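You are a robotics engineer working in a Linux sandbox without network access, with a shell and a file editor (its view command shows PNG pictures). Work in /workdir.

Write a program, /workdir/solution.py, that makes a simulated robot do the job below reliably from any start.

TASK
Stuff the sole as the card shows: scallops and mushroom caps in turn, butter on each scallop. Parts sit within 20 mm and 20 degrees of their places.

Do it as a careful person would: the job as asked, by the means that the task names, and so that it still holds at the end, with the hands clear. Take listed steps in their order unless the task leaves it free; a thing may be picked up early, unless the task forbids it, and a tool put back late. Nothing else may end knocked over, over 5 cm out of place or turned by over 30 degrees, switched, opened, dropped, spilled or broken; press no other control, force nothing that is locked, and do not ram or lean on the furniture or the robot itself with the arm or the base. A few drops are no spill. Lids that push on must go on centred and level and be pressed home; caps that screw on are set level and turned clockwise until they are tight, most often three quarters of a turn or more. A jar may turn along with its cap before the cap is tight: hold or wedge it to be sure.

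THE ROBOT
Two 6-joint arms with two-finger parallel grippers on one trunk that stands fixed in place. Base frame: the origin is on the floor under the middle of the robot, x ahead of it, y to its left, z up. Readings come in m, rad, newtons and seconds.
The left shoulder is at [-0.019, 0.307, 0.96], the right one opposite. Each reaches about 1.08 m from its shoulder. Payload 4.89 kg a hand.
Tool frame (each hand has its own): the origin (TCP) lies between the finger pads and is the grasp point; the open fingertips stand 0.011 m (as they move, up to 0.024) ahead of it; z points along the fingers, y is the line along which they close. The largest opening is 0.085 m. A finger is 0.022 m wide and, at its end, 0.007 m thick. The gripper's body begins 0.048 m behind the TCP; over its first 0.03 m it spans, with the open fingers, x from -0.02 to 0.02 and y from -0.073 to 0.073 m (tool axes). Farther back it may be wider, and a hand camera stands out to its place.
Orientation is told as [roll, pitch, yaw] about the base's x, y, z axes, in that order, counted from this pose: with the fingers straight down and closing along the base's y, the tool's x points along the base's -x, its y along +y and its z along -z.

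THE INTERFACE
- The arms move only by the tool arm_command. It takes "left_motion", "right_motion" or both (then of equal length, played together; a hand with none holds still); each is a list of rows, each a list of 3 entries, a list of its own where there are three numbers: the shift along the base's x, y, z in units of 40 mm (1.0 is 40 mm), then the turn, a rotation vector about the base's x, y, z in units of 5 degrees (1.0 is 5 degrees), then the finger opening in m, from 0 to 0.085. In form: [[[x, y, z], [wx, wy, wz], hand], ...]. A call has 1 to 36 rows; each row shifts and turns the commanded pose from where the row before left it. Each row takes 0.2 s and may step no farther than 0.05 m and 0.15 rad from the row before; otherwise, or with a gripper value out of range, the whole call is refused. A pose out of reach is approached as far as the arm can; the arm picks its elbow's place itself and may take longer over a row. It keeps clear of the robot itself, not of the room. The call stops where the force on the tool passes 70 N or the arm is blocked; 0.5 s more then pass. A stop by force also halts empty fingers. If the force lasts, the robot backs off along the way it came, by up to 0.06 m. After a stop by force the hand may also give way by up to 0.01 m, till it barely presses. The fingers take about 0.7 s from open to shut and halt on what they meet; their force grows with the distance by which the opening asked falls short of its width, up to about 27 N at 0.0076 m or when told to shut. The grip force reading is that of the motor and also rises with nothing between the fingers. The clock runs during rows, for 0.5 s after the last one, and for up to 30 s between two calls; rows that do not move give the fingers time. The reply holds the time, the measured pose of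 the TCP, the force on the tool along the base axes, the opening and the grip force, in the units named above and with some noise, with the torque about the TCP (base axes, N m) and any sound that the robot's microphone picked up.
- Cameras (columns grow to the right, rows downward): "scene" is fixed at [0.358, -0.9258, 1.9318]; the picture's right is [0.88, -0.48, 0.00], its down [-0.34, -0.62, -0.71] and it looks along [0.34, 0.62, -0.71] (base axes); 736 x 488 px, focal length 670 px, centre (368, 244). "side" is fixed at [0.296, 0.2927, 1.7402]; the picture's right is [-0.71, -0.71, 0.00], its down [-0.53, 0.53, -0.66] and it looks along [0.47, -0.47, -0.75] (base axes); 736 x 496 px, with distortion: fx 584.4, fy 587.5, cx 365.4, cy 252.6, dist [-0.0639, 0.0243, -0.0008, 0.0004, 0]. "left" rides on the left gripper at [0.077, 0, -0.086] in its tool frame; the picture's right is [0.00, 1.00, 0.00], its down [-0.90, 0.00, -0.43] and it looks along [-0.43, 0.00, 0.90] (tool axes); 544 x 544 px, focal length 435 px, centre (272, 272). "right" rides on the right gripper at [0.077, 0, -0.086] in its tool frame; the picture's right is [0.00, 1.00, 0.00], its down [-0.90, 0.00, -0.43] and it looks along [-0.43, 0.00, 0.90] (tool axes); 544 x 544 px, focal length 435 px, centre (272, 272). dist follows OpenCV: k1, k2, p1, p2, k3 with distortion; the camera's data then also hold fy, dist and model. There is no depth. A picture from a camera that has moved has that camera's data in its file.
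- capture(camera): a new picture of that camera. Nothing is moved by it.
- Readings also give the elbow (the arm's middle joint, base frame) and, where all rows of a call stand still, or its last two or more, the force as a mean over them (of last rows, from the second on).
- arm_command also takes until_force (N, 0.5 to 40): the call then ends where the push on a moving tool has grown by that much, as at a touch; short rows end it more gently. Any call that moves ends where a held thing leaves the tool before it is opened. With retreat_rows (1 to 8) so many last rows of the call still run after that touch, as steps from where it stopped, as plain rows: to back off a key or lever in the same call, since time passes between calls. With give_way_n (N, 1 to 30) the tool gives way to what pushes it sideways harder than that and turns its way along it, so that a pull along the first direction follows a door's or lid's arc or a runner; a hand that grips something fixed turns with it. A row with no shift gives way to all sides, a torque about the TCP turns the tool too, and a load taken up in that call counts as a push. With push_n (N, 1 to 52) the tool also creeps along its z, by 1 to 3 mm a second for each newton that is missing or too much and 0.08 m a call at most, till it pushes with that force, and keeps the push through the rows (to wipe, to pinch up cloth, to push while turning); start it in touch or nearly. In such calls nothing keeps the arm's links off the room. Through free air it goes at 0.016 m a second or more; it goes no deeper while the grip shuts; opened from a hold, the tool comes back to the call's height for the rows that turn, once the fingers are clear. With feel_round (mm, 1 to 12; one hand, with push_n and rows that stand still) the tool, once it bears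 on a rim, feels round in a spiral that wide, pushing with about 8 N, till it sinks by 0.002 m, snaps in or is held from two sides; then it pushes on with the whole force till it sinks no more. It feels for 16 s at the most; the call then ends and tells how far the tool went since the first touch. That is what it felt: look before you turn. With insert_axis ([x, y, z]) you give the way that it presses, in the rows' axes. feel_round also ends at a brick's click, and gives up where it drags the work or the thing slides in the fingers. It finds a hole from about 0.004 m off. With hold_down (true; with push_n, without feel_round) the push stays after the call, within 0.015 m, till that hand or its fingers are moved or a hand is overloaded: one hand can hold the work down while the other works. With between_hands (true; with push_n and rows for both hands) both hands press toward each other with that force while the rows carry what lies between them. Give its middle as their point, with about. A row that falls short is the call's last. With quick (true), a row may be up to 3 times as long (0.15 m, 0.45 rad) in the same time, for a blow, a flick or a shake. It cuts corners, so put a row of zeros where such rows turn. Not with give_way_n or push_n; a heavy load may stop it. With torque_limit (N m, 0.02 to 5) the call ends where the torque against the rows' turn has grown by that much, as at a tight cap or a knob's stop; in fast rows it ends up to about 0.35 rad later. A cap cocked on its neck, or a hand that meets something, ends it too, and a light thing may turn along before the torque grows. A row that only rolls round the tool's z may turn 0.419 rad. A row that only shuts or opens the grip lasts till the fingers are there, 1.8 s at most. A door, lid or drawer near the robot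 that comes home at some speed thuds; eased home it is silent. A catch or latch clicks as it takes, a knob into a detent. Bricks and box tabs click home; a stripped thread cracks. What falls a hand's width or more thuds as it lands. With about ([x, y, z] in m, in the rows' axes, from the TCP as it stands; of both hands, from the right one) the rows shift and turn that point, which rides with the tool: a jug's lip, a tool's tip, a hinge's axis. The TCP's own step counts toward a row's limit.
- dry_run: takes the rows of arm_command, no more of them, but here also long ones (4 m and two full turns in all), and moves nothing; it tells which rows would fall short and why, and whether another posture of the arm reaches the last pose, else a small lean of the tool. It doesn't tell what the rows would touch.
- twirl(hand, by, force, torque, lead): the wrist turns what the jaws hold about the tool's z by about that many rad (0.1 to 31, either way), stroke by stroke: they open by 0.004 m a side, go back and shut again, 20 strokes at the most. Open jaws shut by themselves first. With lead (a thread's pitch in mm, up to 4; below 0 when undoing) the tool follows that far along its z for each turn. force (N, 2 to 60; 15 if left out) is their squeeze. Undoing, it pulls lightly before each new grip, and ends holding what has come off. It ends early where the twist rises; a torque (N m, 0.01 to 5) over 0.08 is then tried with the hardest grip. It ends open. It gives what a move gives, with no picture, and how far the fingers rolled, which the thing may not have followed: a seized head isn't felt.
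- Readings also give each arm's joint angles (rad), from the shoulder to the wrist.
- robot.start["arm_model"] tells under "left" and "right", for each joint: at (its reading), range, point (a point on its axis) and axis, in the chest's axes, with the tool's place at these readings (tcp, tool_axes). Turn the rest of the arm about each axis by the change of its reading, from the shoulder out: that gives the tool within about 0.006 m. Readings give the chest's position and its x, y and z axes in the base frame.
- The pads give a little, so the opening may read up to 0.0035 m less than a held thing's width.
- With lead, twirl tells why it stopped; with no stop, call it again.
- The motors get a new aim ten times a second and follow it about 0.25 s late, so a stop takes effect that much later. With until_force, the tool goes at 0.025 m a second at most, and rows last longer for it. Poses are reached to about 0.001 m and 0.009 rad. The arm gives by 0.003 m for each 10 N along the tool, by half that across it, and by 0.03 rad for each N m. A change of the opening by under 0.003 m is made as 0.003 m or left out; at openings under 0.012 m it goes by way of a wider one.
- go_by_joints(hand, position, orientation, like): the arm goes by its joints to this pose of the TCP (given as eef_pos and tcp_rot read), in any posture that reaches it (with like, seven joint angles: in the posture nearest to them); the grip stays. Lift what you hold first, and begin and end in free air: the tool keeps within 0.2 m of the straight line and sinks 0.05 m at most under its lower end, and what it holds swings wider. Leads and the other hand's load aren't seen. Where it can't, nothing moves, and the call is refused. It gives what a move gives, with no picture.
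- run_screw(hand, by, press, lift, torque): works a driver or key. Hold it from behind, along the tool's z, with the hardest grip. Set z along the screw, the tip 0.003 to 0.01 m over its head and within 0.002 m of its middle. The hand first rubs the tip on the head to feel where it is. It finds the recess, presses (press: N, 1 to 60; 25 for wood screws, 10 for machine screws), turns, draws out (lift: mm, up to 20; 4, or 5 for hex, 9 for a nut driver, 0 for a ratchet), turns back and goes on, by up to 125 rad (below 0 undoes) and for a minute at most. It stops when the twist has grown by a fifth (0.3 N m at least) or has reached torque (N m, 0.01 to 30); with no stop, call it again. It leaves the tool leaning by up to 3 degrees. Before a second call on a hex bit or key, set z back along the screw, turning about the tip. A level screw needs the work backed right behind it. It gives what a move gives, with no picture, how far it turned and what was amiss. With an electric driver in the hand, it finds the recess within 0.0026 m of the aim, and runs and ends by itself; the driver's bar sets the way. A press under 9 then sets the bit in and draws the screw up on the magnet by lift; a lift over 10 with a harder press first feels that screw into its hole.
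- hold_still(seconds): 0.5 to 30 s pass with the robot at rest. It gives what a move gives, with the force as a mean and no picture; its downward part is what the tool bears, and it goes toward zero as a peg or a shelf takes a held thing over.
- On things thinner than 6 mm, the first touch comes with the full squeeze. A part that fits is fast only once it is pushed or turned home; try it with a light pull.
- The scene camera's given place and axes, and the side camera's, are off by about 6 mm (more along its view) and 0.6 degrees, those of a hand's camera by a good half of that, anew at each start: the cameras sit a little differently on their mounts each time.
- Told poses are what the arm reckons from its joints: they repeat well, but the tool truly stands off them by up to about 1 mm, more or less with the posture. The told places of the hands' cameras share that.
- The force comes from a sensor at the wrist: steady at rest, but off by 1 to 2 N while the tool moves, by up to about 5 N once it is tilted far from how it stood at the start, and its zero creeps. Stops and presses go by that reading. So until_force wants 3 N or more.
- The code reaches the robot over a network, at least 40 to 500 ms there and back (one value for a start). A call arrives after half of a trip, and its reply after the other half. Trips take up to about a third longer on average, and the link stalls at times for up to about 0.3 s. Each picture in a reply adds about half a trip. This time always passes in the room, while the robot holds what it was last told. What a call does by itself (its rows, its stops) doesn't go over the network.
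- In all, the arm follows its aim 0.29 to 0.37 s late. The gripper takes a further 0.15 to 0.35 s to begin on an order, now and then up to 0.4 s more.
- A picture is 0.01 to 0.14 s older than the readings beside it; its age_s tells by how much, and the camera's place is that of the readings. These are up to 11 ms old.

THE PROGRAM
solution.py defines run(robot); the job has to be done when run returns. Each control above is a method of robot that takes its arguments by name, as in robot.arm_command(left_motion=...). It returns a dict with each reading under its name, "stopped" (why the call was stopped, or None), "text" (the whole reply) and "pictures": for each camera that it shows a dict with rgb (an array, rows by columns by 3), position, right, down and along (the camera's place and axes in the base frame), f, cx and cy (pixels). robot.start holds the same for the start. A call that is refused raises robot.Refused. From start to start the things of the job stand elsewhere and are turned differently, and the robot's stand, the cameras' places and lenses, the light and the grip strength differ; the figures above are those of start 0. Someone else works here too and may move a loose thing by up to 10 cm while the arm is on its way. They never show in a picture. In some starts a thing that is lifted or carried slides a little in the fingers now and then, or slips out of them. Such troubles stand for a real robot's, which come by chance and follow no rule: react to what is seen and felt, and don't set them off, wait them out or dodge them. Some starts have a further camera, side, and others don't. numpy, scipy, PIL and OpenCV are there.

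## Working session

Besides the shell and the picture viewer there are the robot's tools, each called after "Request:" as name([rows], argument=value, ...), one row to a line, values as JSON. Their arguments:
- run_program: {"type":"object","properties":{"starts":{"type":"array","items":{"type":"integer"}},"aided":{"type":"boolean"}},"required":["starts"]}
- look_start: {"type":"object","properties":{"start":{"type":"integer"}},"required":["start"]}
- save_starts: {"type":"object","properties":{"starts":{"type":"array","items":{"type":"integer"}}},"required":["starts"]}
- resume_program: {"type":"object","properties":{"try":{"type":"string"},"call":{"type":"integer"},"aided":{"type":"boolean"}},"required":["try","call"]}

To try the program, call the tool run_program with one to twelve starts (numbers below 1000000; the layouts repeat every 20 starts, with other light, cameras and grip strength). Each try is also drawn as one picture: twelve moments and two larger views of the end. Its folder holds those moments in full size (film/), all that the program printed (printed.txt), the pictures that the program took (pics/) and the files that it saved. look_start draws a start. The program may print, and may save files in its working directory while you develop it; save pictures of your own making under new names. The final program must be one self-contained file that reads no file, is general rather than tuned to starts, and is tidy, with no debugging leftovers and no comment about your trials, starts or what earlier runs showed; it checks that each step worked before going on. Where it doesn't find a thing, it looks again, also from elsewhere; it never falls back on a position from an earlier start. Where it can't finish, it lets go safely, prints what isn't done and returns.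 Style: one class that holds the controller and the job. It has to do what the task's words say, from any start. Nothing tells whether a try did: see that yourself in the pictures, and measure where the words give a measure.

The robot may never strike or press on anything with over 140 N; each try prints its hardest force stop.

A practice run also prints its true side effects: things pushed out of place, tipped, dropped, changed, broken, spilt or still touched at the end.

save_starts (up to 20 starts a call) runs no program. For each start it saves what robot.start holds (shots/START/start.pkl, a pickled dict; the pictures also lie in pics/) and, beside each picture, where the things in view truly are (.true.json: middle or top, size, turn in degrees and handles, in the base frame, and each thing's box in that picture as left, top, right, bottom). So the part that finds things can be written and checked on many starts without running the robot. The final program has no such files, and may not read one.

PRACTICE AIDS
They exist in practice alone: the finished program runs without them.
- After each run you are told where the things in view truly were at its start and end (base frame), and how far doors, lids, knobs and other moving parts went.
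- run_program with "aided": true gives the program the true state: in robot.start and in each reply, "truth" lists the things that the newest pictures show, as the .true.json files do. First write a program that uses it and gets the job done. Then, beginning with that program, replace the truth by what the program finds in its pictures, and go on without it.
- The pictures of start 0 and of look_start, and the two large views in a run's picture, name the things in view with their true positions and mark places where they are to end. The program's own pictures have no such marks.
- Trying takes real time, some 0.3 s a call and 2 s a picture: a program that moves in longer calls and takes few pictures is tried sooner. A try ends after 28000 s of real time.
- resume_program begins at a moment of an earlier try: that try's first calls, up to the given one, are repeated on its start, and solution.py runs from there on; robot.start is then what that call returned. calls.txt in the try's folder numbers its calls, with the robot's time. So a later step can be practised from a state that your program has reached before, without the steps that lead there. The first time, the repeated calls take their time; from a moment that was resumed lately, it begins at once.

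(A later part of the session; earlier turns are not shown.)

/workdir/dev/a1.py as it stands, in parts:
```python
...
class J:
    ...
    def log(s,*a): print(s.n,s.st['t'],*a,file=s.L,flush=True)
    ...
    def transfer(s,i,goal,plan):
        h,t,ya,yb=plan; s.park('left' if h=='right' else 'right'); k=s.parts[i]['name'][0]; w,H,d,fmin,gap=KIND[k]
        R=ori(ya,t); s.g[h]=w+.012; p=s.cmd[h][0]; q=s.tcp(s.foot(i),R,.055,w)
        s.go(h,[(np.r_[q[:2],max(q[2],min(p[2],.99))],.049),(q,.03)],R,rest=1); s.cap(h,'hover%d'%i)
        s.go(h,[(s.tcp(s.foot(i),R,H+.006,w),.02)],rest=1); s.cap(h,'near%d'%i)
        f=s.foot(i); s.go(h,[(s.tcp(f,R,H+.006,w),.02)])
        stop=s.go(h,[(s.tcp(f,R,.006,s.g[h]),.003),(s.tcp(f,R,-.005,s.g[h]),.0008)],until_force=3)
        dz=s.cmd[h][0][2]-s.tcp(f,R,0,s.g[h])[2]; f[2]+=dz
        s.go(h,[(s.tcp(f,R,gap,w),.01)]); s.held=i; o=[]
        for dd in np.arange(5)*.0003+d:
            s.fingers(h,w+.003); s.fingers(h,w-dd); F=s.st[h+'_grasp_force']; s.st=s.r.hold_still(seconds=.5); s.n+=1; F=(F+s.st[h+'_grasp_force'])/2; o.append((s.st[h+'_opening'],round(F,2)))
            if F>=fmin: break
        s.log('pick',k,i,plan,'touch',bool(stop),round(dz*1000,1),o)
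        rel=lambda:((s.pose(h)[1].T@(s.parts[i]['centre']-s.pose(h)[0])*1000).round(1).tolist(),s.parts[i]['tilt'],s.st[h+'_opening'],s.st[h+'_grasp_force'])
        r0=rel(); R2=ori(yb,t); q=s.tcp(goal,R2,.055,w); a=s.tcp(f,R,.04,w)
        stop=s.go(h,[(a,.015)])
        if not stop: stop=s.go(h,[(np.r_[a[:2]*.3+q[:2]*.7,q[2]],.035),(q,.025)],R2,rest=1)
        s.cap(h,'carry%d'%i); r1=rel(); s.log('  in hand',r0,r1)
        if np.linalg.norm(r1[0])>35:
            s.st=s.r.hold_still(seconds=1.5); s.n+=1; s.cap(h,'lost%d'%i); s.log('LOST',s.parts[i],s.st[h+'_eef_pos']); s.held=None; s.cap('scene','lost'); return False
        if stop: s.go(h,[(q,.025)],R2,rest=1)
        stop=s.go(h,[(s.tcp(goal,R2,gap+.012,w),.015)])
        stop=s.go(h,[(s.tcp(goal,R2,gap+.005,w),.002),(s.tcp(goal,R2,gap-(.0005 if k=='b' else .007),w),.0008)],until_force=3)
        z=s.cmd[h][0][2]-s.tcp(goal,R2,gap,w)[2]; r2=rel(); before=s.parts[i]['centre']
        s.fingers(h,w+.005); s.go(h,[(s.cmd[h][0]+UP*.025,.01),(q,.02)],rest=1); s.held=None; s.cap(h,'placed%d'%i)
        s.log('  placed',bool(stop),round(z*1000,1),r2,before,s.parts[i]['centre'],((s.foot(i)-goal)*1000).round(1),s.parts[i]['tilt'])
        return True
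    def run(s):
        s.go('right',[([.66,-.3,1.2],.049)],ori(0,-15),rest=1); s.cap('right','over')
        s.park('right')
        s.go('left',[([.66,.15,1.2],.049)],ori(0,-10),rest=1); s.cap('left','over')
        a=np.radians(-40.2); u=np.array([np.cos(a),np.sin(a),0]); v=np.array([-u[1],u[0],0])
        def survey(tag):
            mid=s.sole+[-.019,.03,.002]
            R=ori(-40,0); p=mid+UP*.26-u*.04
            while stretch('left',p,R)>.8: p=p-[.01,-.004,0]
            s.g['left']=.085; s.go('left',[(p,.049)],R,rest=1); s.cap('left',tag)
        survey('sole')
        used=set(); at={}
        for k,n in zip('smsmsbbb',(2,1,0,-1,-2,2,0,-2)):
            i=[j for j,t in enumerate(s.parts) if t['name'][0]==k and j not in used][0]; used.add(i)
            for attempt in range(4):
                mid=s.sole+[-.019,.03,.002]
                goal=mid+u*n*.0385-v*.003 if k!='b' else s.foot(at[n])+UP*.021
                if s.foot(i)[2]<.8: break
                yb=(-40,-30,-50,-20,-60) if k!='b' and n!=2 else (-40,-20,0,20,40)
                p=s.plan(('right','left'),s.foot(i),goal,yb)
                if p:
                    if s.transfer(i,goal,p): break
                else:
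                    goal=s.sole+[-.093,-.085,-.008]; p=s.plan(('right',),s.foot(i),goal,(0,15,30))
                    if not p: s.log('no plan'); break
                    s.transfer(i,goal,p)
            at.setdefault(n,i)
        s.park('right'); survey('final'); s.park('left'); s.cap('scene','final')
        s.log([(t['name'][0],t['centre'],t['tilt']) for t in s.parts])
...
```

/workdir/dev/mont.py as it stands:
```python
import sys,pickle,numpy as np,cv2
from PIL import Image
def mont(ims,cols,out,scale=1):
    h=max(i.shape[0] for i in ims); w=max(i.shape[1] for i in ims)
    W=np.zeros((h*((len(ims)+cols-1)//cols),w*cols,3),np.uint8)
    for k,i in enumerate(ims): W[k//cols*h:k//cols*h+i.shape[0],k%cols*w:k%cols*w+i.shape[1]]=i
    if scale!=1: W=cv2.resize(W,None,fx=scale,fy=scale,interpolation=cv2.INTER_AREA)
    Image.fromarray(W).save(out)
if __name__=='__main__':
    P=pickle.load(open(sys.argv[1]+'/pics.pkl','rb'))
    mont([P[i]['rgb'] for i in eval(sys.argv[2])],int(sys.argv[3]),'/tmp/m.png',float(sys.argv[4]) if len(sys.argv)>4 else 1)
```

```bash
cd /workdir; cat runs/007_start6/log.txt; for d in runs/007_start{14,1,15}; do echo $d; grep -E 'JUMP|STOP|LOST|SOUND|no plan' $d/log.txt; done
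```

```text
2 2.1 ['stopped', 'text', 'taken', 'truth', 'pictures']
18 24.7 pick s 0 ('right', 0, 0, -40) touch True 0.1 [(0.0335, 2.95)]
21 29.7   in hand ([-0.7, 0.5, 16.2], 0, 0.0335, 2.7) ([-1.0, -0.4, 16.4], 0, 0.0335, 3.0)
26 37.3   placed True 1.4 ([-1.2, 0.3, 16.3], 0, 0.0335, 3.0) [0.727, 0.056, 0.924] [0.727, 0.056, 0.924] [ 1.1 -0.   1. ] 1
36 51.8 pick m 1 ('right', 0, 0, -40) touch True 0.1 [(0.0335, 0.65)]
38 57.2 JUMP 2 [0.617, -0.316, 0.884] [0.577, -0.324, 0.884] 0 [0.695, 0.0812, 0.9896] [0.5501, 0.4195, 1.1203]
39 57.2   in hand ([-0.8, -0.5, 13.9], 0, 0.0335, 0.9) ([-0.1, -0.1, 14.6], 0, 0.0335, 0.6)
44 65.3   placed True -0.3 ([-0.5, 0.4, 12.6], 1, 0.0335, 0.7) [0.696, 0.081, 0.924] [0.696, 0.081, 0.924] [-0.5  0.1  1. ] 1
53 79.7 STOP stopped in row 1 (right hand): the held thing left the tool; the commanded pose is now the measured one [-0.0017 -0.0006  0.0002]
54 80.7 pick s 2 ('right', 0, 0, -40) touch True 0.2 [(0.0335, 3.6)]
57 86.0   in hand ([-1.8, 0.5, 16.2], 0, 0.0335, 4.0) ([-1.6, -0.3, 16.6], 0, 0.0335, 3.2)
62 93.5   placed True 1.1 ([-1.8, -0.0, 16.0], 0, 0.0335, 3.4) [0.669, 0.105, 0.924] [0.669, 0.106, 0.924] [1.9 0.3 1. ] 1
72 108.0 pick m 3 ('right', 0, 0, -40) touch True 0.2 [(0.0335, 0.55)]
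75 113.8   in hand ([0.4, 0.0, 14.9], 0, 0.0335, 0.4) ([0.4, 0.1, 14.7], 0, 0.0335, 0.9)
80 122.0   placed True 0.7 ([1.5, 0.4, 14.6], 1, 0.0335, 0.4) [0.637, 0.132, 0.923] [0.637, 0.133, 0.923] [-0.7  2.4 -1. ] 3
90 137.0 pick s 4 ('right', 0, 0, -40) touch True 0.1 [(0.0335, 1.95)]
93 142.4   in hand ([0.3, 0.4, 17.3], 0, 0.0335, 3.9) ([0.4, 0.4, 17.0], 0, 0.0335, 4.0)
98 150.7   placed True -0.7 ([0.6, 0.2, 17.2], 0, 0.0335, 4.4) [0.608, 0.156, 0.921] [0.608, 0.156, 0.922] [-0.3  0.6 -2. ] 4
108 165.3 pick b 5 ('right', 0, 0, -40) touch True 0.2 [(0.0235, 0.9)]
111 170.8   in hand ([-0.2, -0.2, 18.7], 0, 0.0235, 0.9) ([-1.0, -0.3, 19.3], 1, 0.0235, 1.1)
116 178.3   placed False -0.5 ([-0.6, -0.2, 18.9], 1, 0.0235, 0.6) [0.727, 0.054, 0.942] [0.727, 0.055, 0.942] [ 0. -1.  0.] 1
129 196.2 pick b 6 ('right', 0, 0, -40) touch True 0.1 [(0.0235, 0.2), (0.0232, 1.8)]
132 201.4   in hand ([-0.6, -0.3, 19.0], 0, 0.0232, 1.7) ([-1.0, 0.4, 19.5], 0, 0.0232, 1.9)
137 208.7   placed False -0.5 ([-0.4, 0.0, 18.0], 0, 0.0232, 2.4) [0.67, 0.105, 0.942] [0.67, 0.105, 0.942] [ 0. -1.  0.] 1
147 223.4 pick b 7 ('right', 0, 0, -40) touch True 0.1 [(0.0235, 0.45)]
150 229.4   in hand ([-1.0, 0.1, 18.9], 1, 0.0235, 0.1) ([-1.3, 0.1, 19.7], 1, 0.0235, 1.3)
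155 236.9   placed False -0.5 ([-0.9, 0.0, 18.9], 3, 0.0235, 1.0) [0.608, 0.155, 0.939] [0.607, 0.155, 0.94] [-1. -1.  0.] 4
160 245.3 [('s', [0.727, 0.056, 0.924], 1), ('m', [0.696, 0.081, 0.924], 1), ('s', [0.67, 0.106, 0.924], 1), ('m', [0.637, 0.132, 0.923], 3), ('s', [0.607, 0.156, 0.922], 4), ('b', [0.727, 0.055, 0.942], 1), ('b', [0.67, 0.105, 0.942], 1), ('b', [0.607, 0.155, 0.94], 4)]
runs/007_start14
73 127.1 STOP stopped in row 1 (right hand): the held thing left the tool; the commanded pose is now the measured one [-0.      0.0003 -0.0004]
92 161.8 STOP stopped in row 1 (left hand): the held thing left the tool; the commanded pose is now the measured one [ 0.0003  0.0005 -0.0001]
170 297.1 STOP stopped in row 3 (left hand): the held thing left the tool; the commanded pose is now the measured one [-0.0014  0.0001 -0.0003]
173 299.8 LOST {'name': 'scallop', 'centre': [0.796, 0.093, 0.912], 'size': [0.034, 0.034, 0.021], 'yaw': -58.0, 'tilt': 0, 'foot_top_z': [0.902, 0.923]} [0.7937, 0.0919, 0.9648]
runs/007_start1
52 80.5 STOP stopped in row 1 (left hand): the held thing left the tool; the commanded pose is now the measured one [-0.0009  0.     -0.0004]
88 140.0 STOP stopped in row 1 (left hand): the held thing left the tool; the commanded pose is now the measured one [-0.0018 -0.0007  0.0002]
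91 145.0 STOP stopped in row 1 (left hand): the held thing left the tool; the commanded pose is now the measured one [-0.0001  0.0002  0.0004]
runs/007_start15
17 27.8 STOP stopped in row 1 (right hand): the held thing left the tool; the commanded pose is now the measured one [-0.     -0.0002  0.0003]
73 120.0 STOP stopped in row 1 (right hand): the held thing left the tool; the commanded pose is now the measured one [ 0.0002 -0.0014 -0.0004]
92 153.3 STOP stopped in row 1 (left hand): the held thing left the tool; the commanded pose is now the measured one [ 0.0004 -0.0009 -0.0004]
98 161.0 LOST {'name': 'scallop', 'centre': [0.745, -0.007, 0.912], 'size': [0.034, 0.034, 0.021], 'yaw': -90.0, 'tilt': 0, 'foot_top_z': [0.902, 0.923]} [0.8182, 0.1056, 0.9901]
145 234.9 STOP stopped in row 1 (right hand): the held thing left the tool; the commanded pose is now the measured one [-0.0005 -0.0004  0.0006]
```

```bash
cd /workdir; for d in runs/007_start{14,1,15}; do echo $d; grep -E 'pick' $d/log.txt | awk '{$1="";$2="";$3="";print}' | sed "s/touch True//; s/0\.0\([23]\)/\1/g; s/[ ']//g" | tr '\n' ' '; echo; done; grep -B3 -A1 LOST runs/007_start1[45]/log.txt | cut -c1-200; python3 - <<'EOF'
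import sys,pickle; sys.path.insert(0,'dev')
from mont import mont
P=pickle.load(open('runs/007_start14/pics.pkl','rb'))
g=lambda t,c:[p['rgb'] for p in P if p['tag']==t and p['cam']==c][0]
mont([g('over','right'),g('over','left'),g('hover1','left'),g('carry3','left'),g('placed4','left'),g('carry6','left'),g('placed6','left'),g('near6','right'),g('final','left')],3,'/tmp/m.png',.85)
EOF
```

```text
runs/007_start14
s0(left,16,-10,-40)0.9[(331,2.05)] m1(right,4,0,30)1.0[(335,0.9)] m1(left,0,0,-40)0.1[(335,1.35)] s2(right,4,0,30)1.0[(335,3.15)] s2(left,0,0,-40)0.2[(331,2.85)] m3(right,4,0,30)1.0[(335,1.05)] m3(left,0,0,-40)0.3[(335,1.15)] s4(right,4,0,30)1.0[(335,15.8)] s4(left,0,0,-40)0.1[(331,22.05)] s4(left,0,0,-40)0.3[(331,2.6)] b5(right,4,0,15)0.7[(237,1.35)] b5(left,8,0,-20)0.6[(237,1.15)] b6(right,4,0,15)1.1[(237,1.0)] b6(left,0,0,-40)0.1[(237,0.75)] b7(right,4,0,15)0.9[(237,0.6)] b7(left,0,0,-40)0.1[(237,0.6)] 
runs/007_start1
s0(left,0,0,-40)-0.6[(332,17.45)] m1(left,0,0,-40)-0.6[(332,0.85)] s2(left,0,0,-40)-0.4[(332,5.3)] m3(left,8,-10,-40)-0.1[(332,1.35)] s4(left,8,-10,-40)-0.2[(348,0.7),(32,36.45)] b5(left,16,-20,-40)0.2[(232,1.85)] b6(left,16,-20,-40)0.3[(236,1.15)] b7(right,0,0,0)-0.6[(236,1.05)] b7(left,0,0,-40)-0.7[(236,0.55)] 
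runs/007_start15
s0(right,16,0,20)0.9[(335,5.2)] m1(right,0,0,0)0.2[(335,1.1)] m1(left,0,0,-40)0.9[(335,0.5)] s2(right,0,0,0)-0.2[(331,3.9)] s2(left,0,0,-40)0.9[(324,19.5)] s2(left,0,0,-40)1.0[(335,5.2)] m3(right,16,0,-20)0.9[(331,1.45)] s4(right,12,0,-20)0.6[(335,5.45)] b5(right,0,0,0)-0.0[(237,1.25)] b5(left,8,0,-40)1.3[(237,1.1)] b6(right,12,0,20)0.5[(237,0.85)] b7(right,8,0,20)0.3[(237,0.4),(231,1.95)] 
runs/007_start14/log.txt-169 295.8 pick s 4 ('left', 0, 0, -40) touch True 0.1 [(0.0331, 22.05)]
runs/007_start14/log.txt-170 297.1 STOP stopped in row 3 (left hand): the held thing left the tool; the commanded pose is now the measured one [-0.0014  0.0001 -0.0003]
runs/007_start14/log.txt-171 297.1   in hand ([-1.6, 0.6, 16.1], 0, 0.0331, 10.0) ([-2.4, 0.6, 52.7], 0, 0.032, 0.0)
runs/007_start14/log.txt:173 299.8 LOST {'name': 'scallop', 'centre': [0.796, 0.093, 0.912], 'size': [0.034, 0.034, 0.021], 'yaw': -58.0, 'tilt': 0, 'foot_top_z': [0.902, 0.923]} [0.7937, 0.0919, 0.96
runs/007_start14/log.txt-184 314.9 pick s 4 ('left', 0, 0, -40) touch True 0.3 [(0.0331, 2.6)]
--
runs/007_start15/log.txt-92 153.3 STOP stopped in row 1 (left hand): the held thing left the tool; the commanded pose is now the measured one [ 0.0004 -0.0009 -0.0004]
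runs/007_start15/log.txt-93 154.4 pick s 2 ('left', 0, 0, -40) touch True 0.9 [(0.0324, 19.5)]
runs/007_start15/log.txt-96 158.7   in hand ([0.4, -0.2, 17.6], 0, 0.0324, 35.1) ([-16.6, -133.3, 78.0], 0, 0.0316, 0.0)
runs/007_start15/log.txt:98 161.0 LOST {'name': 'scallop', 'centre': [0.745, -0.007, 0.912], 'size': [0.034, 0.034, 0.021], 'yaw': -90.0, 'tilt': 0, 'foot_top_z': [0.902, 0.923]} [0.8182, 0.1056, 0.99
runs/007_start15/log.txt-109 175.7 pick s 2 ('left', 0, 0, -40) touch True 1.0 [(0.0335, 5.2)]
```

View /tmp/m.png

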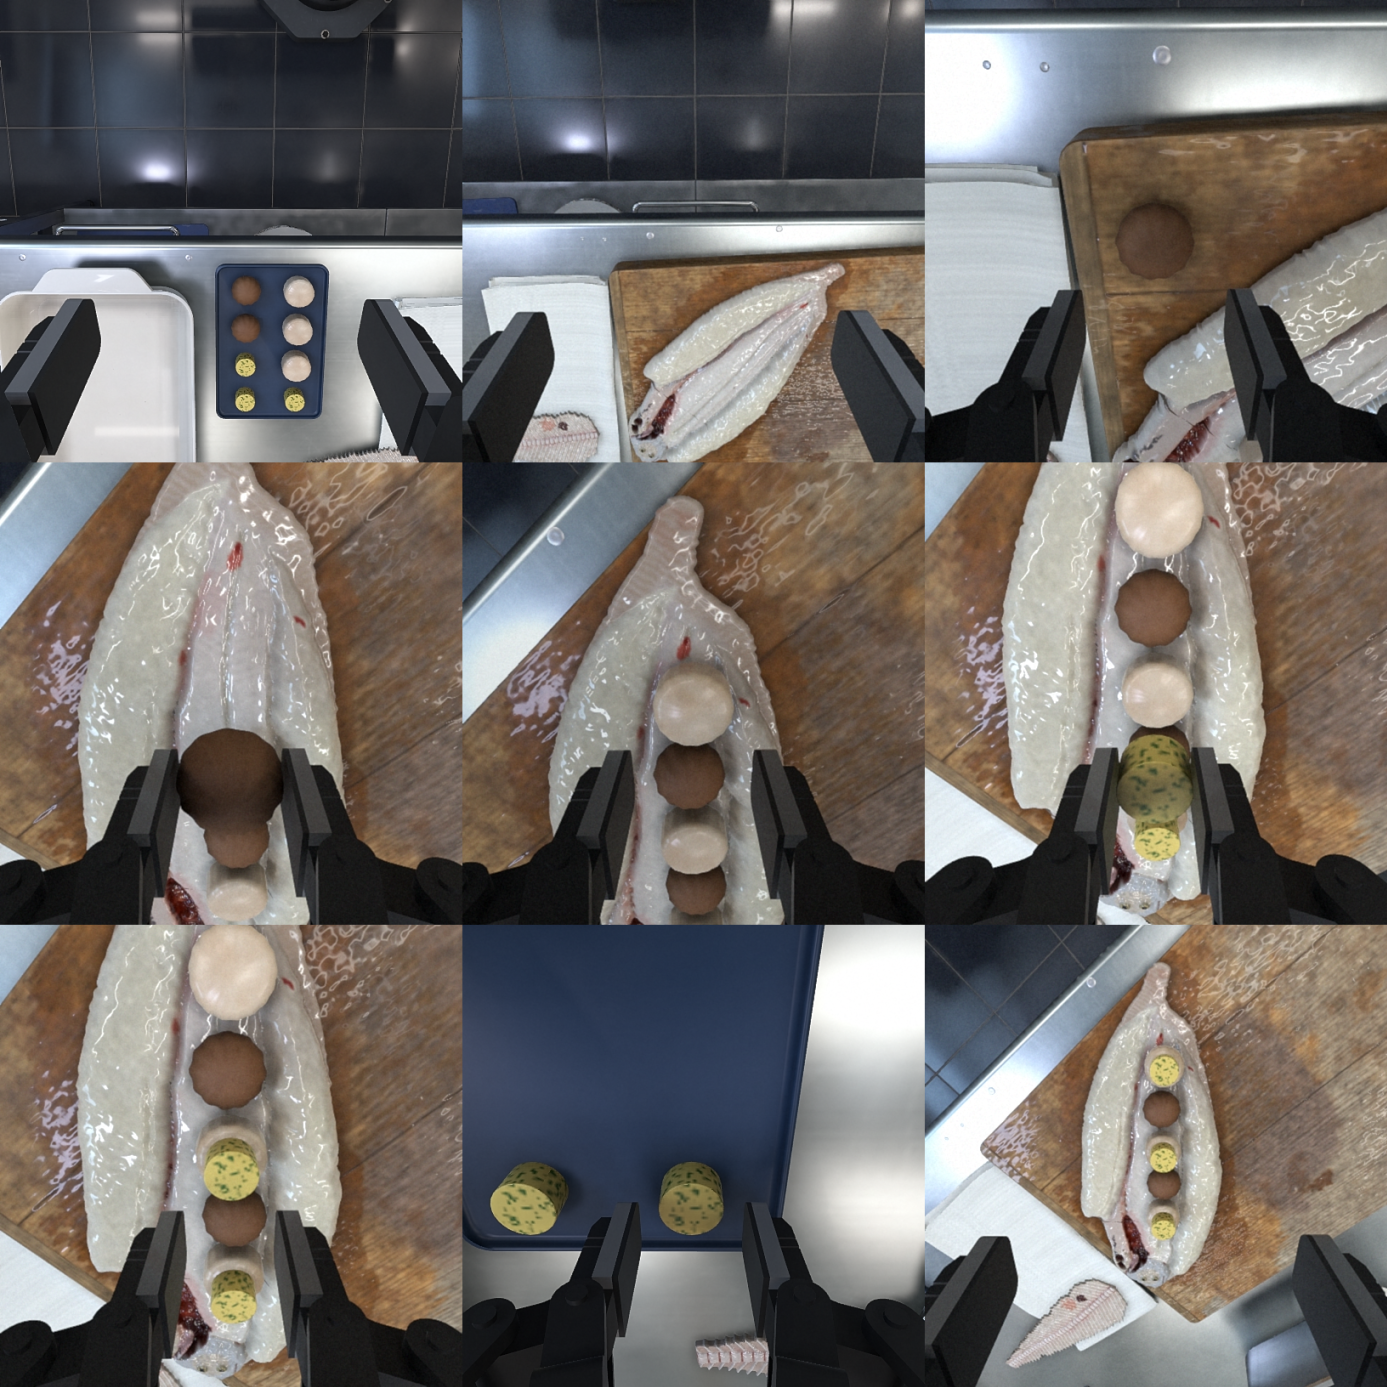

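```bash
cd /workdir/dev; sed -i "s/^KIND=.*/KIND={'s':(.034,.021,.0008,.9,.003),'m':(.034,.021,.0007,.5,.002),'b':(.024,.015,.0007,.5,.003)}/; s/np.arange(5)\*.0003+d/np.arange(8)*.0002+d/; s/s.fingers(h,w+.003); s.fingers(h,w-dd)/s.fingers(h,w-dd+.0036); s.fingers(h,w-dd)/; s/\[.66,.15,1.2\],.049)\],ori(0,-10)/[.68,.13,1.2],.049)],ori(0,-8)/" a1.py; cp a1.py ../solution.py
cat > summ.sh <<'EOF'
for d in "$@"; do echo $d; grep -E 'JUMP|STOP|LOST|SOUND|no plan' $d/log.txt | sed 's/the commanded pose is now the measured one//' | cut -c1-210; grep -E 'pick' $d/log.txt | sed -E "s/.*pick (.).*\[(.*)\]/\1\2/; s/0\.0([23])/\1/g; s/[ ']//g" | tr '\n' ' '; echo; python3 - $d <<'PY'
import sys,re,numpy as np
for l in open(sys.argv[1]+'/log.txt'):
    if 'in hand' in l:
        a,b=eval(l.split('in hand')[1].replace(') (','),('))
        if np.linalg.norm(np.subtract(a[0],b[0]))>2 or b[1]>3: print('slide',l.strip())
PY
done
EOF
```

```text
(no output)
```

Request:
run_program(starts=[22,43,64,85,107,128,149,170], aided=true)

```text
start 22: the program ran to its end; ended at 286 s after 166 calls; force stops 0; side effects: none; picture: runs/008_start22/film.png
truly, at the start (base frame, m): scallop middle [0.609, -0.37, 0.884], turned -89.0 degrees; mushroom cap middle [0.61, -0.432, 0.884], turned -89.0 degrees; scallop middle [0.657, -0.369, 0.884], turned -89.0 degrees; mushroom cap middle [0.658, -0.431, 0.884], turned -89.0 degrees; scallop middle [0.705, -0.369, 0.884], turned -89.0 degrees; butter round middle [0.706, -0.431, 0.881], turned -89.0 degrees; butter round middle [0.753, -0.368, 0.881], turned -89.0 degrees; butter round middle [0.754, -0.43, 0.881], turned -89.0 degrees; boned sole middle [0.738, 0.029, 0.91]; stuffing tray middle [0.682, -0.4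, 0.874], turned -89.0 degrees; wooden chopping board middle [0.764, 0.16, 0.886], turned -87.0 degrees; white kitchen towel middle [0.767, -0.179, 0.874], its own corners [[0.62, -0.241, 0.876], [0.62, -0.116, 0.873], [0.63, -0.115, 0.88], [0.627, -0.236, 0.877]], 18% lying open
truly, at the end (base frame, m): scallop middle [0.777, 0.007, 0.924], turned -129.0 degrees; mushroom cap middle [0.749, 0.032, 0.924], turned -128.0 degrees; scallop middle [0.719, 0.059, 0.924], turned -129.0 degrees; mushroom cap middle [0.688, 0.083, 0.923], turned -129.0 degrees; scallop middle [0.659, 0.108, 0.922], turned -130.0 degrees; butter round middle [0.778, 0.007, 0.942], turned -129.0 degrees; butter round middle [0.719, 0.058, 0.942], turned -129.0 degrees; butter round middle [0.659, 0.109, 0.94], turned -129.0 degrees; stuffing tray middle [0.682, -0.4, 0.874], turned -89.0 degrees; oven dish middle [0.77, -0.6, 0.895], turned 0.0 degrees; steel fish tray middle [0.795, 0.6, 0.881], turned 0.0 degrees; wooden chopping board middle [0.764, 0.16, 0.886], turned -87.0 degrees; white kitchen towel middle [0.767, -0.179, 0.874], its own corners [[0.62, -0.241, 0.876], [0.62, -0.116, 0.873], [0.63, -0.115, 0.88], [0.627, -0.236, 0.877]], 18% lying open; fish backbone middle [0.859, -0.235, 0.878]
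truly, parts that move: cloth drawer slides from 0 (shut) to 380 (open) mm: 0 at the start, 0 to 0 on the way, 0 at the end; wrapping drawer slides from 0 (shut) to 380 (open) mm: 0 at the start, 0 to 0 on the way, 0 at the end

start 43: the program ran to its end; ended at 292 s after 169 calls; force stops 0; side effects: none; picture: runs/008_start43/film.png
truly, at the start (base frame, m): scallop middle [0.608, -0.219, 0.884], turned -90.0 degrees; mushroom cap middle [0.608, -0.281, 0.884], turned -90.0 degrees; scallop middle [0.656, -0.219, 0.884], turned -90.0 degrees; mushroom cap middle [0.656, -0.281, 0.884], turned -90.0 degrees; scallop middle [0.704, -0.219, 0.884], turned -90.0 degrees; butter round middle [0.704, -0.281, 0.881], turned -90.0 degrees; butter round middle [0.752, -0.219, 0.881], turned -90.0 degrees; butter round middle [0.752, -0.281, 0.881], turned -90.0 degrees; stuffing tray middle [0.68, -0.25, 0.874], turned -90.0 degrees; oven dish middle [0.77, -0.45, 0.895], turned 0.0 degrees; boned sole middle [0.738, 0.178, 0.91]; white kitchen towel middle [0.767, -0.03, 0.874], its own corners [[0.62, -0.092, 0.876], [0.62, 0.033, 0.873], [0.63, 0.035, 0.88], [0.627, -0.086, 0.877]], 18% lying open; recipe card middle [0.947, -0.233, 0.974], turned -95.0 degrees; fish backbone middle [0.859, -0.085, 0.878]
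truly, at the end (base frame, m): scallop middle [0.778, 0.157, 0.924], turned -131.0 degrees; mushroom cap middle [0.748, 0.183, 0.924], turned -130.0 degrees; scallop middle [0.717, 0.208, 0.924], turned -130.0 degrees; mushroom cap middle [0.687, 0.231, 0.923], turned -107.0 degrees; scallop middle [0.658, 0.259, 0.921], turned -130.0 degrees; butter round middle [0.777, 0.158, 0.942], turned -70.0 degrees; butter round middle [0.719, 0.208, 0.942], turned -89.0 degrees; butter round middle [0.657, 0.26, 0.939], turned -50.0 degrees; oven dish middle [0.77, -0.45, 0.895], turned 0.0 degrees; wooden chopping board middle [0.764, 0.309, 0.886], turned -87.0 degrees; stuffing tray middle [0.68, -0.25, 0.874], turned -90.0 degrees; boned sole middle [0.738, 0.178, 0.91]; serving platter middle [0.8, -0.705, 0.884], turned 0.0 degrees; wrapping drawer middle [0.741, -0.47, 0.73], slid to 0.0 (shut 0.0, open 0.38)
truly, parts that move: wrapping drawer slides from 0 (shut) to 380 (open) mm: 0 at the start, 0 to 0 on the way, 0 at the end; cloth drawer slides from 0 (shut) to 380 (open) mm: 0 at the start, 0 to 0 on the way, 0 at the end

start 64: the program ran to its end; ended at 317 s after 204 calls; force stops 0; side effects: none; picture: runs/008_start64/film.png
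truly, at the start (base frame, m): scallop middle [0.663, -0.222, 0.884], turned -86.0 degrees; mushroom cap middle [0.668, -0.283, 0.884], turned -86.0 degrees; scallop middle [0.711, -0.218, 0.884], turned -86.0 degrees; mushroom cap middle [0.716, -0.28, 0.884], turned -86.0 degrees; scallop middle [0.759, -0.214, 0.884], turned -86.0 degrees; butter round middle [0.763, -0.276, 0.881], turned -86.0 degrees; butter round middle [0.807, -0.211, 0.881], turned -86.0 degrees; butter round middle [0.811, -0.273, 0.881], turned -86.0 degrees; boned sole middle [0.788, 0.178, 0.91]; wooden chopping board middle [0.814, 0.309, 0.886], turned -87.0 degrees; stuffing tray middle [0.737, -0.247, 0.874], turned -86.0 degrees; white kitchen towel middle [0.817, -0.03, 0.874], its own corners [[0.67, -0.092, 0.876], [0.67, 0.033, 0.873], [0.68, 0.035, 0.88], [0.677, -0.086, 0.877]], 18% lying open
truly, at the end (base frame, m): scallop middle [0.827, 0.157, 0.924], turned -126.0 degrees; mushroom cap middle [0.797, 0.181, 0.924], turned -114.0 degrees; scallop middle [0.768, 0.207, 0.924], turned -124.0 degrees; mushroom cap middle [0.735, 0.229, 0.923], turned -94.0 degrees; scallop middle [0.708, 0.257, 0.922], turned -95.0 degrees; butter round middle [0.827, 0.157, 0.942], turned -124.0 degrees; butter round middle [0.768, 0.206, 0.942], turned -44.0 degrees; butter round middle [0.709, 0.257, 0.94], turned -63.0 degrees; oven dish middle [0.82, -0.45, 0.895], turned 0.0 degrees; stuffing tray middle [0.737, -0.247, 0.874], turned -86.0 degrees; wooden chopping board middle [0.814, 0.309, 0.886], turned -87.0 degrees; boned sole middle [0.788, 0.177, 0.91]
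truly, parts that move: wrapping drawer slides from 0 (shut) to 380 (open) mm: 0 at the start, 0 to 0 on the way, 0 at the end; cloth drawer slides from 0 (shut) to 380 (open) mm: 0 at the start, 0 to 0 on the way, 0 at the end

start 85: the program ran to its end; ended at 630 s after 330 calls; force stops 0; side effects: none; picture: runs/008_start85/film.png
truly, at the start (base frame, m): scallop middle [0.761, -0.259, 0.884], turned -92.0 degrees; mushroom cap middle [0.758, -0.321, 0.884], turned -92.0 degrees; scallop middle [0.809, -0.26, 0.884], turned -92.0 degrees; mushroom cap middle [0.806, -0.322, 0.884], turned -92.0 degrees; scallop middle [0.857, -0.262, 0.884], turned -92.0 degrees; butter round middle [0.854, -0.324, 0.881], turned -92.0 degrees; butter round middle [0.904, -0.264, 0.881], turned -92.0 degrees; butter round middle [0.902, -0.326, 0.881], turned -92.0 degrees; boned sole middle [0.888, 0.129, 0.91]
truly, at the end (base frame, m): scallop middle [0.927, 0.107, 0.924], turned -132.0 degrees; mushroom cap middle [0.896, 0.13, 0.924], turned -132.0 degrees; scallop middle [0.869, 0.156, 0.924], turned -130.0 degrees; mushroom cap middle [0.838, 0.18, 0.923], turned -133.0 degrees; scallop middle [0.808, 0.207, 0.922], turned -132.0 degrees; butter round middle [0.926, 0.105, 0.942], turned -132.0 degrees; butter round middle [0.868, 0.153, 0.942], turned -133.0 degrees; butter round middle [0.808, 0.208, 0.94], turned -131.0 degrees; stuffing tray middle [0.831, -0.292, 0.874], turned -92.0 degrees; oven dish middle [0.92, -0.5, 0.895], turned 0.0 degrees
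truly, parts that move: wrapping drawer slides from 0 (shut) to 380 (open) mm: 0 at the start, 0 to 0 on the way, 0 at the end; cloth drawer slides from 0 (shut) to 380 (open) mm: 0 at the start, 0 to 0 on the way, 0 at the end

start 107: the program ran to its end; ended at 361 s after 192 calls; force stops 0; side effects: none; picture: runs/008_start107/film.png
truly, at the start (base frame, m): scallop middle [0.66, -0.222, 0.884], turned -88.0 degrees; mushroom cap middle [0.662, -0.284, 0.884], turned -88.0 degrees; scallop middle [0.708, -0.22, 0.884], turned -88.0 degrees; mushroom cap middle [0.71, -0.282, 0.884], turned -88.0 degrees; scallop middle [0.756, -0.218, 0.884], turned -88.0 degrees; butter round middle [0.758, -0.279, 0.881], turned -88.0 degrees; butter round middle [0.804, -0.216, 0.881], turned -88.0 degrees; butter round middle [0.806, -0.277, 0.881], turned -88.0 degrees; boned sole middle [0.788, 0.178, 0.91]; wooden chopping board middle [0.814, 0.309, 0.886], turned -87.0 degrees; stuffing tray middle [0.733, -0.25, 0.874], turned -88.0 degrees
truly, at the end (base frame, m): scallop middle [0.827, 0.157, 0.924], turned -126.0 degrees; mushroom cap middle [0.798, 0.183, 0.924], turned -115.0 degrees; scallop middle [0.768, 0.209, 0.924], turned -127.0 degrees; mushroom cap middle [0.738, 0.232, 0.923], turned -92.0 degrees; scallop middle [0.708, 0.259, 0.921], turned -118.0 degrees; butter round middle [0.826, 0.158, 0.942], turned -126.0 degrees; butter round middle [0.768, 0.21, 0.942], turned -48.0 degrees; butter round middle [0.707, 0.261, 0.939], turned -67.0 degrees; oven dish middle [0.82, -0.45, 0.895], turned 0.0 degrees; stuffing tray middle [0.733, -0.25, 0.874], turned -88.0 degrees; wooden chopping board middle [0.814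, 0.309, 0.886], turned -87.0 degrees; boned sole middle [0.788, 0.178, 0.91]
truly, parts that move: cloth drawer slides from 0 (shut) to 380 (open) mm: 0 at the start, 0 to 0 on the way, 0 at the end; wrapping drawer slides from 0 (shut) to 380 (open) mm: 0 at the start, 0 to 0 on the way, 0 at the end

start 128: the program ran to its end; ended at 280 s after 184 calls; force stops 0; side effects: none; picture: runs/008_start128/film.png
truly, at the start (base frame, m): scallop middle [0.664, -0.158, 0.884], turned -92.0 degrees; mushroom cap middle [0.662, -0.22, 0.884], turned -92.0 degrees; scallop middle [0.712, -0.16, 0.884], turned -92.0 degrees; mushroom cap middle [0.71, -0.222, 0.884], turned -92.0 degrees; scallop middle [0.76, -0.161, 0.884], turned -92.0 degrees; butter round middle [0.758, -0.223, 0.881], turned -92.0 degrees; butter round middle [0.808, -0.163, 0.881], turned -92.0 degrees; butter round middle [0.806, -0.225, 0.881], turned -92.0 degrees; stuffing tray middle [0.735, -0.191, 0.874], turned -92.0 degrees; oven dish middle [0.82, -0.4, 0.895], turned 0.0 degrees
truly, at the end (base frame, m): scallop middle [0.829, 0.206, 0.924], turned -132.0 degrees; mushroom cap middle [0.799, 0.231, 0.924], turned -132.0 degrees; scallop middle [0.77, 0.256, 0.924], turned -130.0 degrees; mushroom cap middle [0.739, 0.279, 0.923], turned -128.0 degrees; scallop middle [0.709, 0.308, 0.922], turned -131.0 degrees; butter round middle [0.828, 0.205, 0.942], turned -122.0 degrees; butter round middle [0.77, 0.255, 0.942], turned -122.0 degrees; butter round middle [0.708, 0.307, 0.94], turned -132.0 degrees; wooden chopping board middle [0.815, 0.359, 0.886], turned -87.0 degrees; oven dish middle [0.82, -0.4, 0.895], turned 0.0 degrees; boned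 sole middle [0.788, 0.228, 0.91]; stuffing tray middle [0.735, -0.191, 0.874], turned -92.0 degrees; serving platter middle [0.85, -0.655, 0.884], turned 0.0 degrees
truly, parts that move: cloth drawer slides from 0 (shut) to 380 (open) mm: 0 at the start, 0 to 0 on the way, 0 at the end; wrapping drawer slides from 0 (shut) to 380 (open) mm: 0 at the start, 0 to 0 on the way, 0 at the end

start 149: the program ran to its end; ended at 629 s after 429 calls; force stops 0; side effects: none; picture: runs/008_start149/film.png
truly, at the start (base frame, m): scallop middle [0.608, -0.362, 0.884], turned -90.0 degrees; mushroom cap middle [0.609, -0.424, 0.884], turned -90.0 degrees; scallop middle [0.656, -0.361, 0.884], turned -90.0 degrees; mushroom cap middle [0.657, -0.423, 0.884], turned -90.0 degrees; scallop middle [0.704, -0.361, 0.884], turned -90.0 degrees; butter round middle [0.705, -0.423, 0.881], turned -90.0 degrees; butter round middle [0.752, -0.361, 0.881], turned -90.0 degrees; butter round middle [0.753, -0.423, 0.881], turned -90.0 degrees; stuffing tray middle [0.68, -0.392, 0.874], turned -90.0 degrees; oven dish middle [0.77, -0.6, 0.895], turned 0.0 degrees; boned sole middle [0.738, 0.028, 0.91]; wooden chopping board middle [0.764, 0.159, 0.886], turned -87.0 degrees
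truly, at the end (base frame, m): scallop middle [0.777, 0.007, 0.924], turned -129.0 degrees; mushroom cap middle [0.747, 0.03, 0.924], turned -130.0 degrees; scallop middle [0.718, 0.056, 0.924], turned -128.0 degrees; mushroom cap middle [0.687, 0.081, 0.923], turned -128.0 degrees; scallop middle [0.659, 0.105, 0.922], turned -129.0 degrees; butter round middle [0.776, 0.005, 0.942], turned -129.0 degrees; butter round middle [0.743, -0.389, 0.881], turned -94.0 degrees; butter round middle [0.753, -0.423, 0.881], turned -90.0 degrees; stuffing tray middle [0.68, -0.392, 0.874], turned -90.0 degrees; oven dish middle [0.77, -0.6, 0.895], turned 0.0 degrees; steel fish tray middle [0.795, 0.6, 0.881], turned 0.0 degrees; wooden chopping board middle [0.764, 0.159, 0.886], turned -87.0 degrees; white kitchen towel middle [0.767, -0.18, 0.874], its own corners [[0.62, -0.242, 0.876], [0.62, -0.117, 0.873], [0.63, -0.115, 0.88], [0.627, -0.236, 0.877]], 18% lying open
truly, parts that move: wrapping drawer slides from 0 (shut) to 380 (open) mm: 0 at the start, 0 to 0 on the way, 0 at the end

start 170: the program ran to its end; ended at 272 s after 163 calls; force stops 0; side effects: none; picture: runs/008_start170/film.png
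truly, at the start (base frame, m): scallop middle [0.619, -0.311, 0.884], turned -92.0 degrees; mushroom cap middle [0.617, -0.373, 0.884], turned -92.0 degrees; scallop middle [0.667, -0.312, 0.884], turned -92.0 degrees; mushroom cap middle [0.665, -0.374, 0.884], turned -92.0 degrees; scallop middle [0.715, -0.314, 0.884], turned -92.0 degrees; butter round middle [0.713, -0.376, 0.881], turned -92.0 degrees; butter round middle [0.763, -0.315, 0.881], turned -92.0 degrees; butter round middle [0.761, -0.377, 0.881], turned -92.0 degrees; stuffing tray middle [0.69, -0.344, 0.874], turned -92.0 degrees; oven dish middle [0.77, -0.55, 0.895], turned 0.0 degrees; boned sole middle [0.738, 0.079, 0.91]; white kitchen towel middle [0.767, -0.129, 0.874], its own corners [[0.62, -0.191, 0.876], [0.62, -0.066, 0.873], [0.63, -0.065, 0.88], [0.627, -0.186, 0.877]], 18% lying open
truly, at the end (base frame, m): scallop middle [0.777, 0.057, 0.924], turned -131.0 degrees; mushroom cap middle [0.748, 0.081, 0.924], turned -132.0 degrees; scallop middle [0.72, 0.106, 0.924], turned -133.0 degrees; mushroom cap middle [0.689, 0.131, 0.923], turned -132.0 degrees; scallop middle [0.659, 0.155, 0.922], turned -132.0 degrees; butter round middle [0.778, 0.055, 0.942], turned -132.0 degrees; butter round middle [0.719, 0.105, 0.942], turned -134.0 degrees; butter round middle [0.659, 0.153, 0.94], turned -132.0 degrees; stuffing tray middle [0.69, -0.344, 0.874], turned -92.0 degrees; oven dish middle [0.77, -0.55, 0.895], turned 0.0 degrees; wooden chopping board middle [0.764, 0.21, 0.886], turned -87.0 degrees; steel fish tray middle [0.795, 0.65, 0.881], turned 0.0 degrees; boned sole middle [0.738, 0.078, 0.91]
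truly, parts that move: wrapping drawer slides from 0 (shut) to 380 (open) mm: 0 at the start, 0 to 0 on the way, 0 at the end
```

```bash
cd /workdir; bash dev/summ.sh runs/008_*
```

```text
runs/008_start107
67 123.6 JUMP 3 [0.71, -0.282, 0.884] [0.684, -0.232, 0.884] 0 [0.5502, -0.4504, 1.1198] [0.7041, -0.2787, 0.9246]
s(339,1.05) m(336,0.1),(333,0.8) s(336,1.85) m(336,0.05),(333,0.85) s(333,0.35),(333,0.35),(333,2.1) b(234,0.95) b(234,1.0) b(234,0.7) b(241,0.35),(234,1.3) 
runs/008_start128
65 99.5 STOP None [0.0017 0.0066 0.0361]
s(341,1.25) m(341,0.45),(332,1.45) s(335,1.5) m(341,0.7) s(335,2.05) b(236,0.05),(236,0.1),(232,1.45) b(232,0.75) b(236,0.5) b(236,0.8) 
runs/008_start149
89 142.1 JUMP 6 [0.752, -0.361, 0.881] [0.743, -0.389, 0.881] 0 [0.7037, -0.3631, 0.9237] [0.5497, 0.4191, 1.12]
126 202.2 STOP None [-0.0009 -0.0026 -0.0014]
164 255.1 LOST {'name': 'butter round', 'centre': [0.743, -0.389, 0.881], 'size': [0.024, 0.024, 0.015], 'yaw': -94.0, 'tilt': 0, 'foot_top_z': [0.874, 0.889]} [0.7173, 0.0569, 1.0128]
201 306.7 LOST {'name': 'butter round', 'centre': [0.743, -0.389, 0.881], 'size': [0.024, 0.024, 0.015], 'yaw': -94.0, 'tilt': 0, 'foot_top_z': [0.874, 0.889]} [0.7174, 0.0564, 1.0128]
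238 358.4 LOST {'name': 'butter round', 'centre': [0.743, -0.389, 0.881], 'size': [0.024, 0.024, 0.015], 'yaw': -94.0, 'tilt': 0, 'foot_top_z': [0.874, 0.889]} [0.717, 0.0567, 1.0129]
275 410.1 LOST {'name': 'butter round', 'centre': [0.743, -0.389, 0.881], 'size': [0.024, 0.024, 0.015], 'yaw': -94.0, 'tilt': 0, 'foot_top_z': [0.874, 0.889]} [0.717, 0.057, 1.0126]
312 461.9 LOST {'name': 'butter round', 'centre': [0.753, -0.423, 0.881], 'size': [0.024, 0.024, 0.015], 'yaw': -90.0, 'tilt': 0, 'foot_top_z': [0.874, 0.889]} [0.6583, 0.1057, 1.0093]
349 514.4 LOST {'name': 'butter round', 'centre': [0.753, -0.423, 0.881], 'size': [0.024, 0.024, 0.015], 'yaw': -90.0, 'tilt': 0, 'foot_top_z': [0.874, 0.889]} [0.6574, 0.1054, 1.0096]
386 566.4 LOST {'name': 'butter round', 'centre': [0.753, -0.423, 0.881], 'size': [0.024, 0.024, 0.015], 'yaw': -90.0, 'tilt': 0, 'foot_top_z': [0.874, 0.889]} [0.6571, 0.1057, 1.0092]
423 618.2 LOST {'name': 'butter round', 'centre': [0.753, -0.423, 0.881], 'size': [0.024, 0.024, 0.015], 'yaw': -90.0, 'tilt': 0, 'foot_top_z': [0.874, 0.889]} [0.6564, 0.1052, 1.0097]
s(34,0.6),(337,1.6) m(34,0.8) s(34,1.2) m(34,0.2),(337,1.05) s(34,0.4),(337,1.7) b(24,0.3),(236,0.9) b(236,0.05),(236,0.05),(224,0.05),(224,0.0),(224,0.05),(224,0.05),(224,0.05),(224,0.0) b(236,0.1),(236,0.05),(224,0.15),(224,0.0),(224,0.05),(224,0.05),(224,0.05),(224,0.1) b(236,0.05),(236,0.05),(224,0.1),(224,0.05),(224,0.05),(224,0.1),(224,0.1),(216,0.05) b(236,0.05),(236,0.1),(224,0.05),(224,0.05),(224,0.1),(224,0.05),(224,0.1),(216,0.05) b(236,0.0),(236,0.05),(224,0.0),(224,0.05),(224,0.1),(224,0.05),(224,0.1),(216,0.05) b(236,0.0),(236,0.1),(224,0.15),(224,0.15),(224,0.2),(224,0.05),(224,0.0),(216,0.0) b(236,0.05),(236,0.15),(228,0.05),(228,0.1),(224,0.25),(224,0.05),(224,0.05),(216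,0.1) b(236,0.1),(236,0.05),(228,0.05),(228,0.0),(228,0.05),(228,0.05),(228,0.05),(216,0.0) 
slide 162 252.8   in hand ([0.1, -0.5, 34.6], 0, 0.0224, 0.0) ([-306.8, -325.0, 131.7], 0, 0.0224, 0.1)
slide 199 304.4   in hand ([-0.3, -0.6, 34.5], 0, 0.0224, 0.1) ([-307.8, -323.9, 130.2], 0, 0.0224, 0.0)
slide 236 356.1   in hand ([-0.5, -0.8, 34.9], 0, 0.0216, 0.1) ([-307.9, -323.7, 131.5], 0, 0.0216, 0.0)
slide 273 407.8   in hand ([-0.8, -1.3, 34.7], 0, 0.0216, 0.0) ([-307.7, -325.2, 128.9], 0, 0.0216, 0.1)
slide 310 459.6   in hand ([-0.7, -1.0, 34.6], 0, 0.0216, 0.0) ([-412.5, -345.1, 125.7], 0, 0.0216, 0.0)
slide 347 511.9   in hand ([-1.1, -0.9, 34.7], 0, 0.0216, 0.0) ([-413.0, -344.5, 125.3], 0, 0.0216, 0.1)
slide 384 564.1   in hand ([-1.4, -0.8, 34.9], 0, 0.0216, 0.1) ([-413.8, -343.1, 126.0], 0, 0.0216, 0.0)
slide 421 615.9   in hand ([-2.1, -0.2, 35.0], 0, 0.0216, 0.0) ([-413.6, -343.4, 126.8], 0, 0.0216, 0.0)
runs/008_start170
s(337,1.05) m(34,0.35),(333,1.4) s(34,1.3) m(34,0.45),(333,1.0) s(337,1.2) b(241,0.65) b(238,1.25) b(238,0.95) 
slide 117 194.2   in hand ([0.2, -1.5, 18.8], 0, 0.0241, 0.4) ([-1.4, -0.5, 19.5], 0, 0.0241, 0.0)
slide 153 253.6   in hand ([-0.2, -1.5, 18.8], 0, 0.0238, 0.9) ([-1.6, -0.2, 19.6], 1, 0.0238, 0.5)
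runs/008_start22
s(34,1.05) m(34,0.45),(333,1.25) s(337,1.45) m(34,0.35),(333,1.4) s(337,1.55) b(241,0.6) b(241,0.2),(238,1.25) b(238,0.5) 
runs/008_start43
65 111.9 STOP None [0.0015 0.0069 0.0362]
s(339,0.9) m(339,0.35),(333,1.4) s(336,1.55) m(336,0.05),(336,0.1),(333,0.85) s(336,2.3) b(237,1.1) b(237,0.5) b(24,0.45),(231,1.5) 
runs/008_start64
s(337,0.45),(337,2.85) m(333,0.0),(333,0.05),(333,0.05),(333,0.15),(323,1.15) s(337,0.2),(337,2.25) m(337,0.7) s(337,0.1),(337,0.2),(333,1.9) b(241,0.1),(231,1.2) b(235,1.15) b(235,0.9) b(235,0.55) 
runs/008_start85
309 595.4 STOP None [-0.0011 -0.0027 -0.0009]
s(335,1.1) s(339,1.3) m(335,1.0) m(339,0.7) s(339,0.45),(335,2.3) s(339,0.3),(335,2.65) m(335,0.5) m(335,0.8) s(339,1.15) s(339,0.55),(335,2.2) b(242,0.2),(238,1.4) b(238,0.9) b(238,1.25) b(238,0.35),(23,1.4) b(238,0.5) b(238,1.0) 
```

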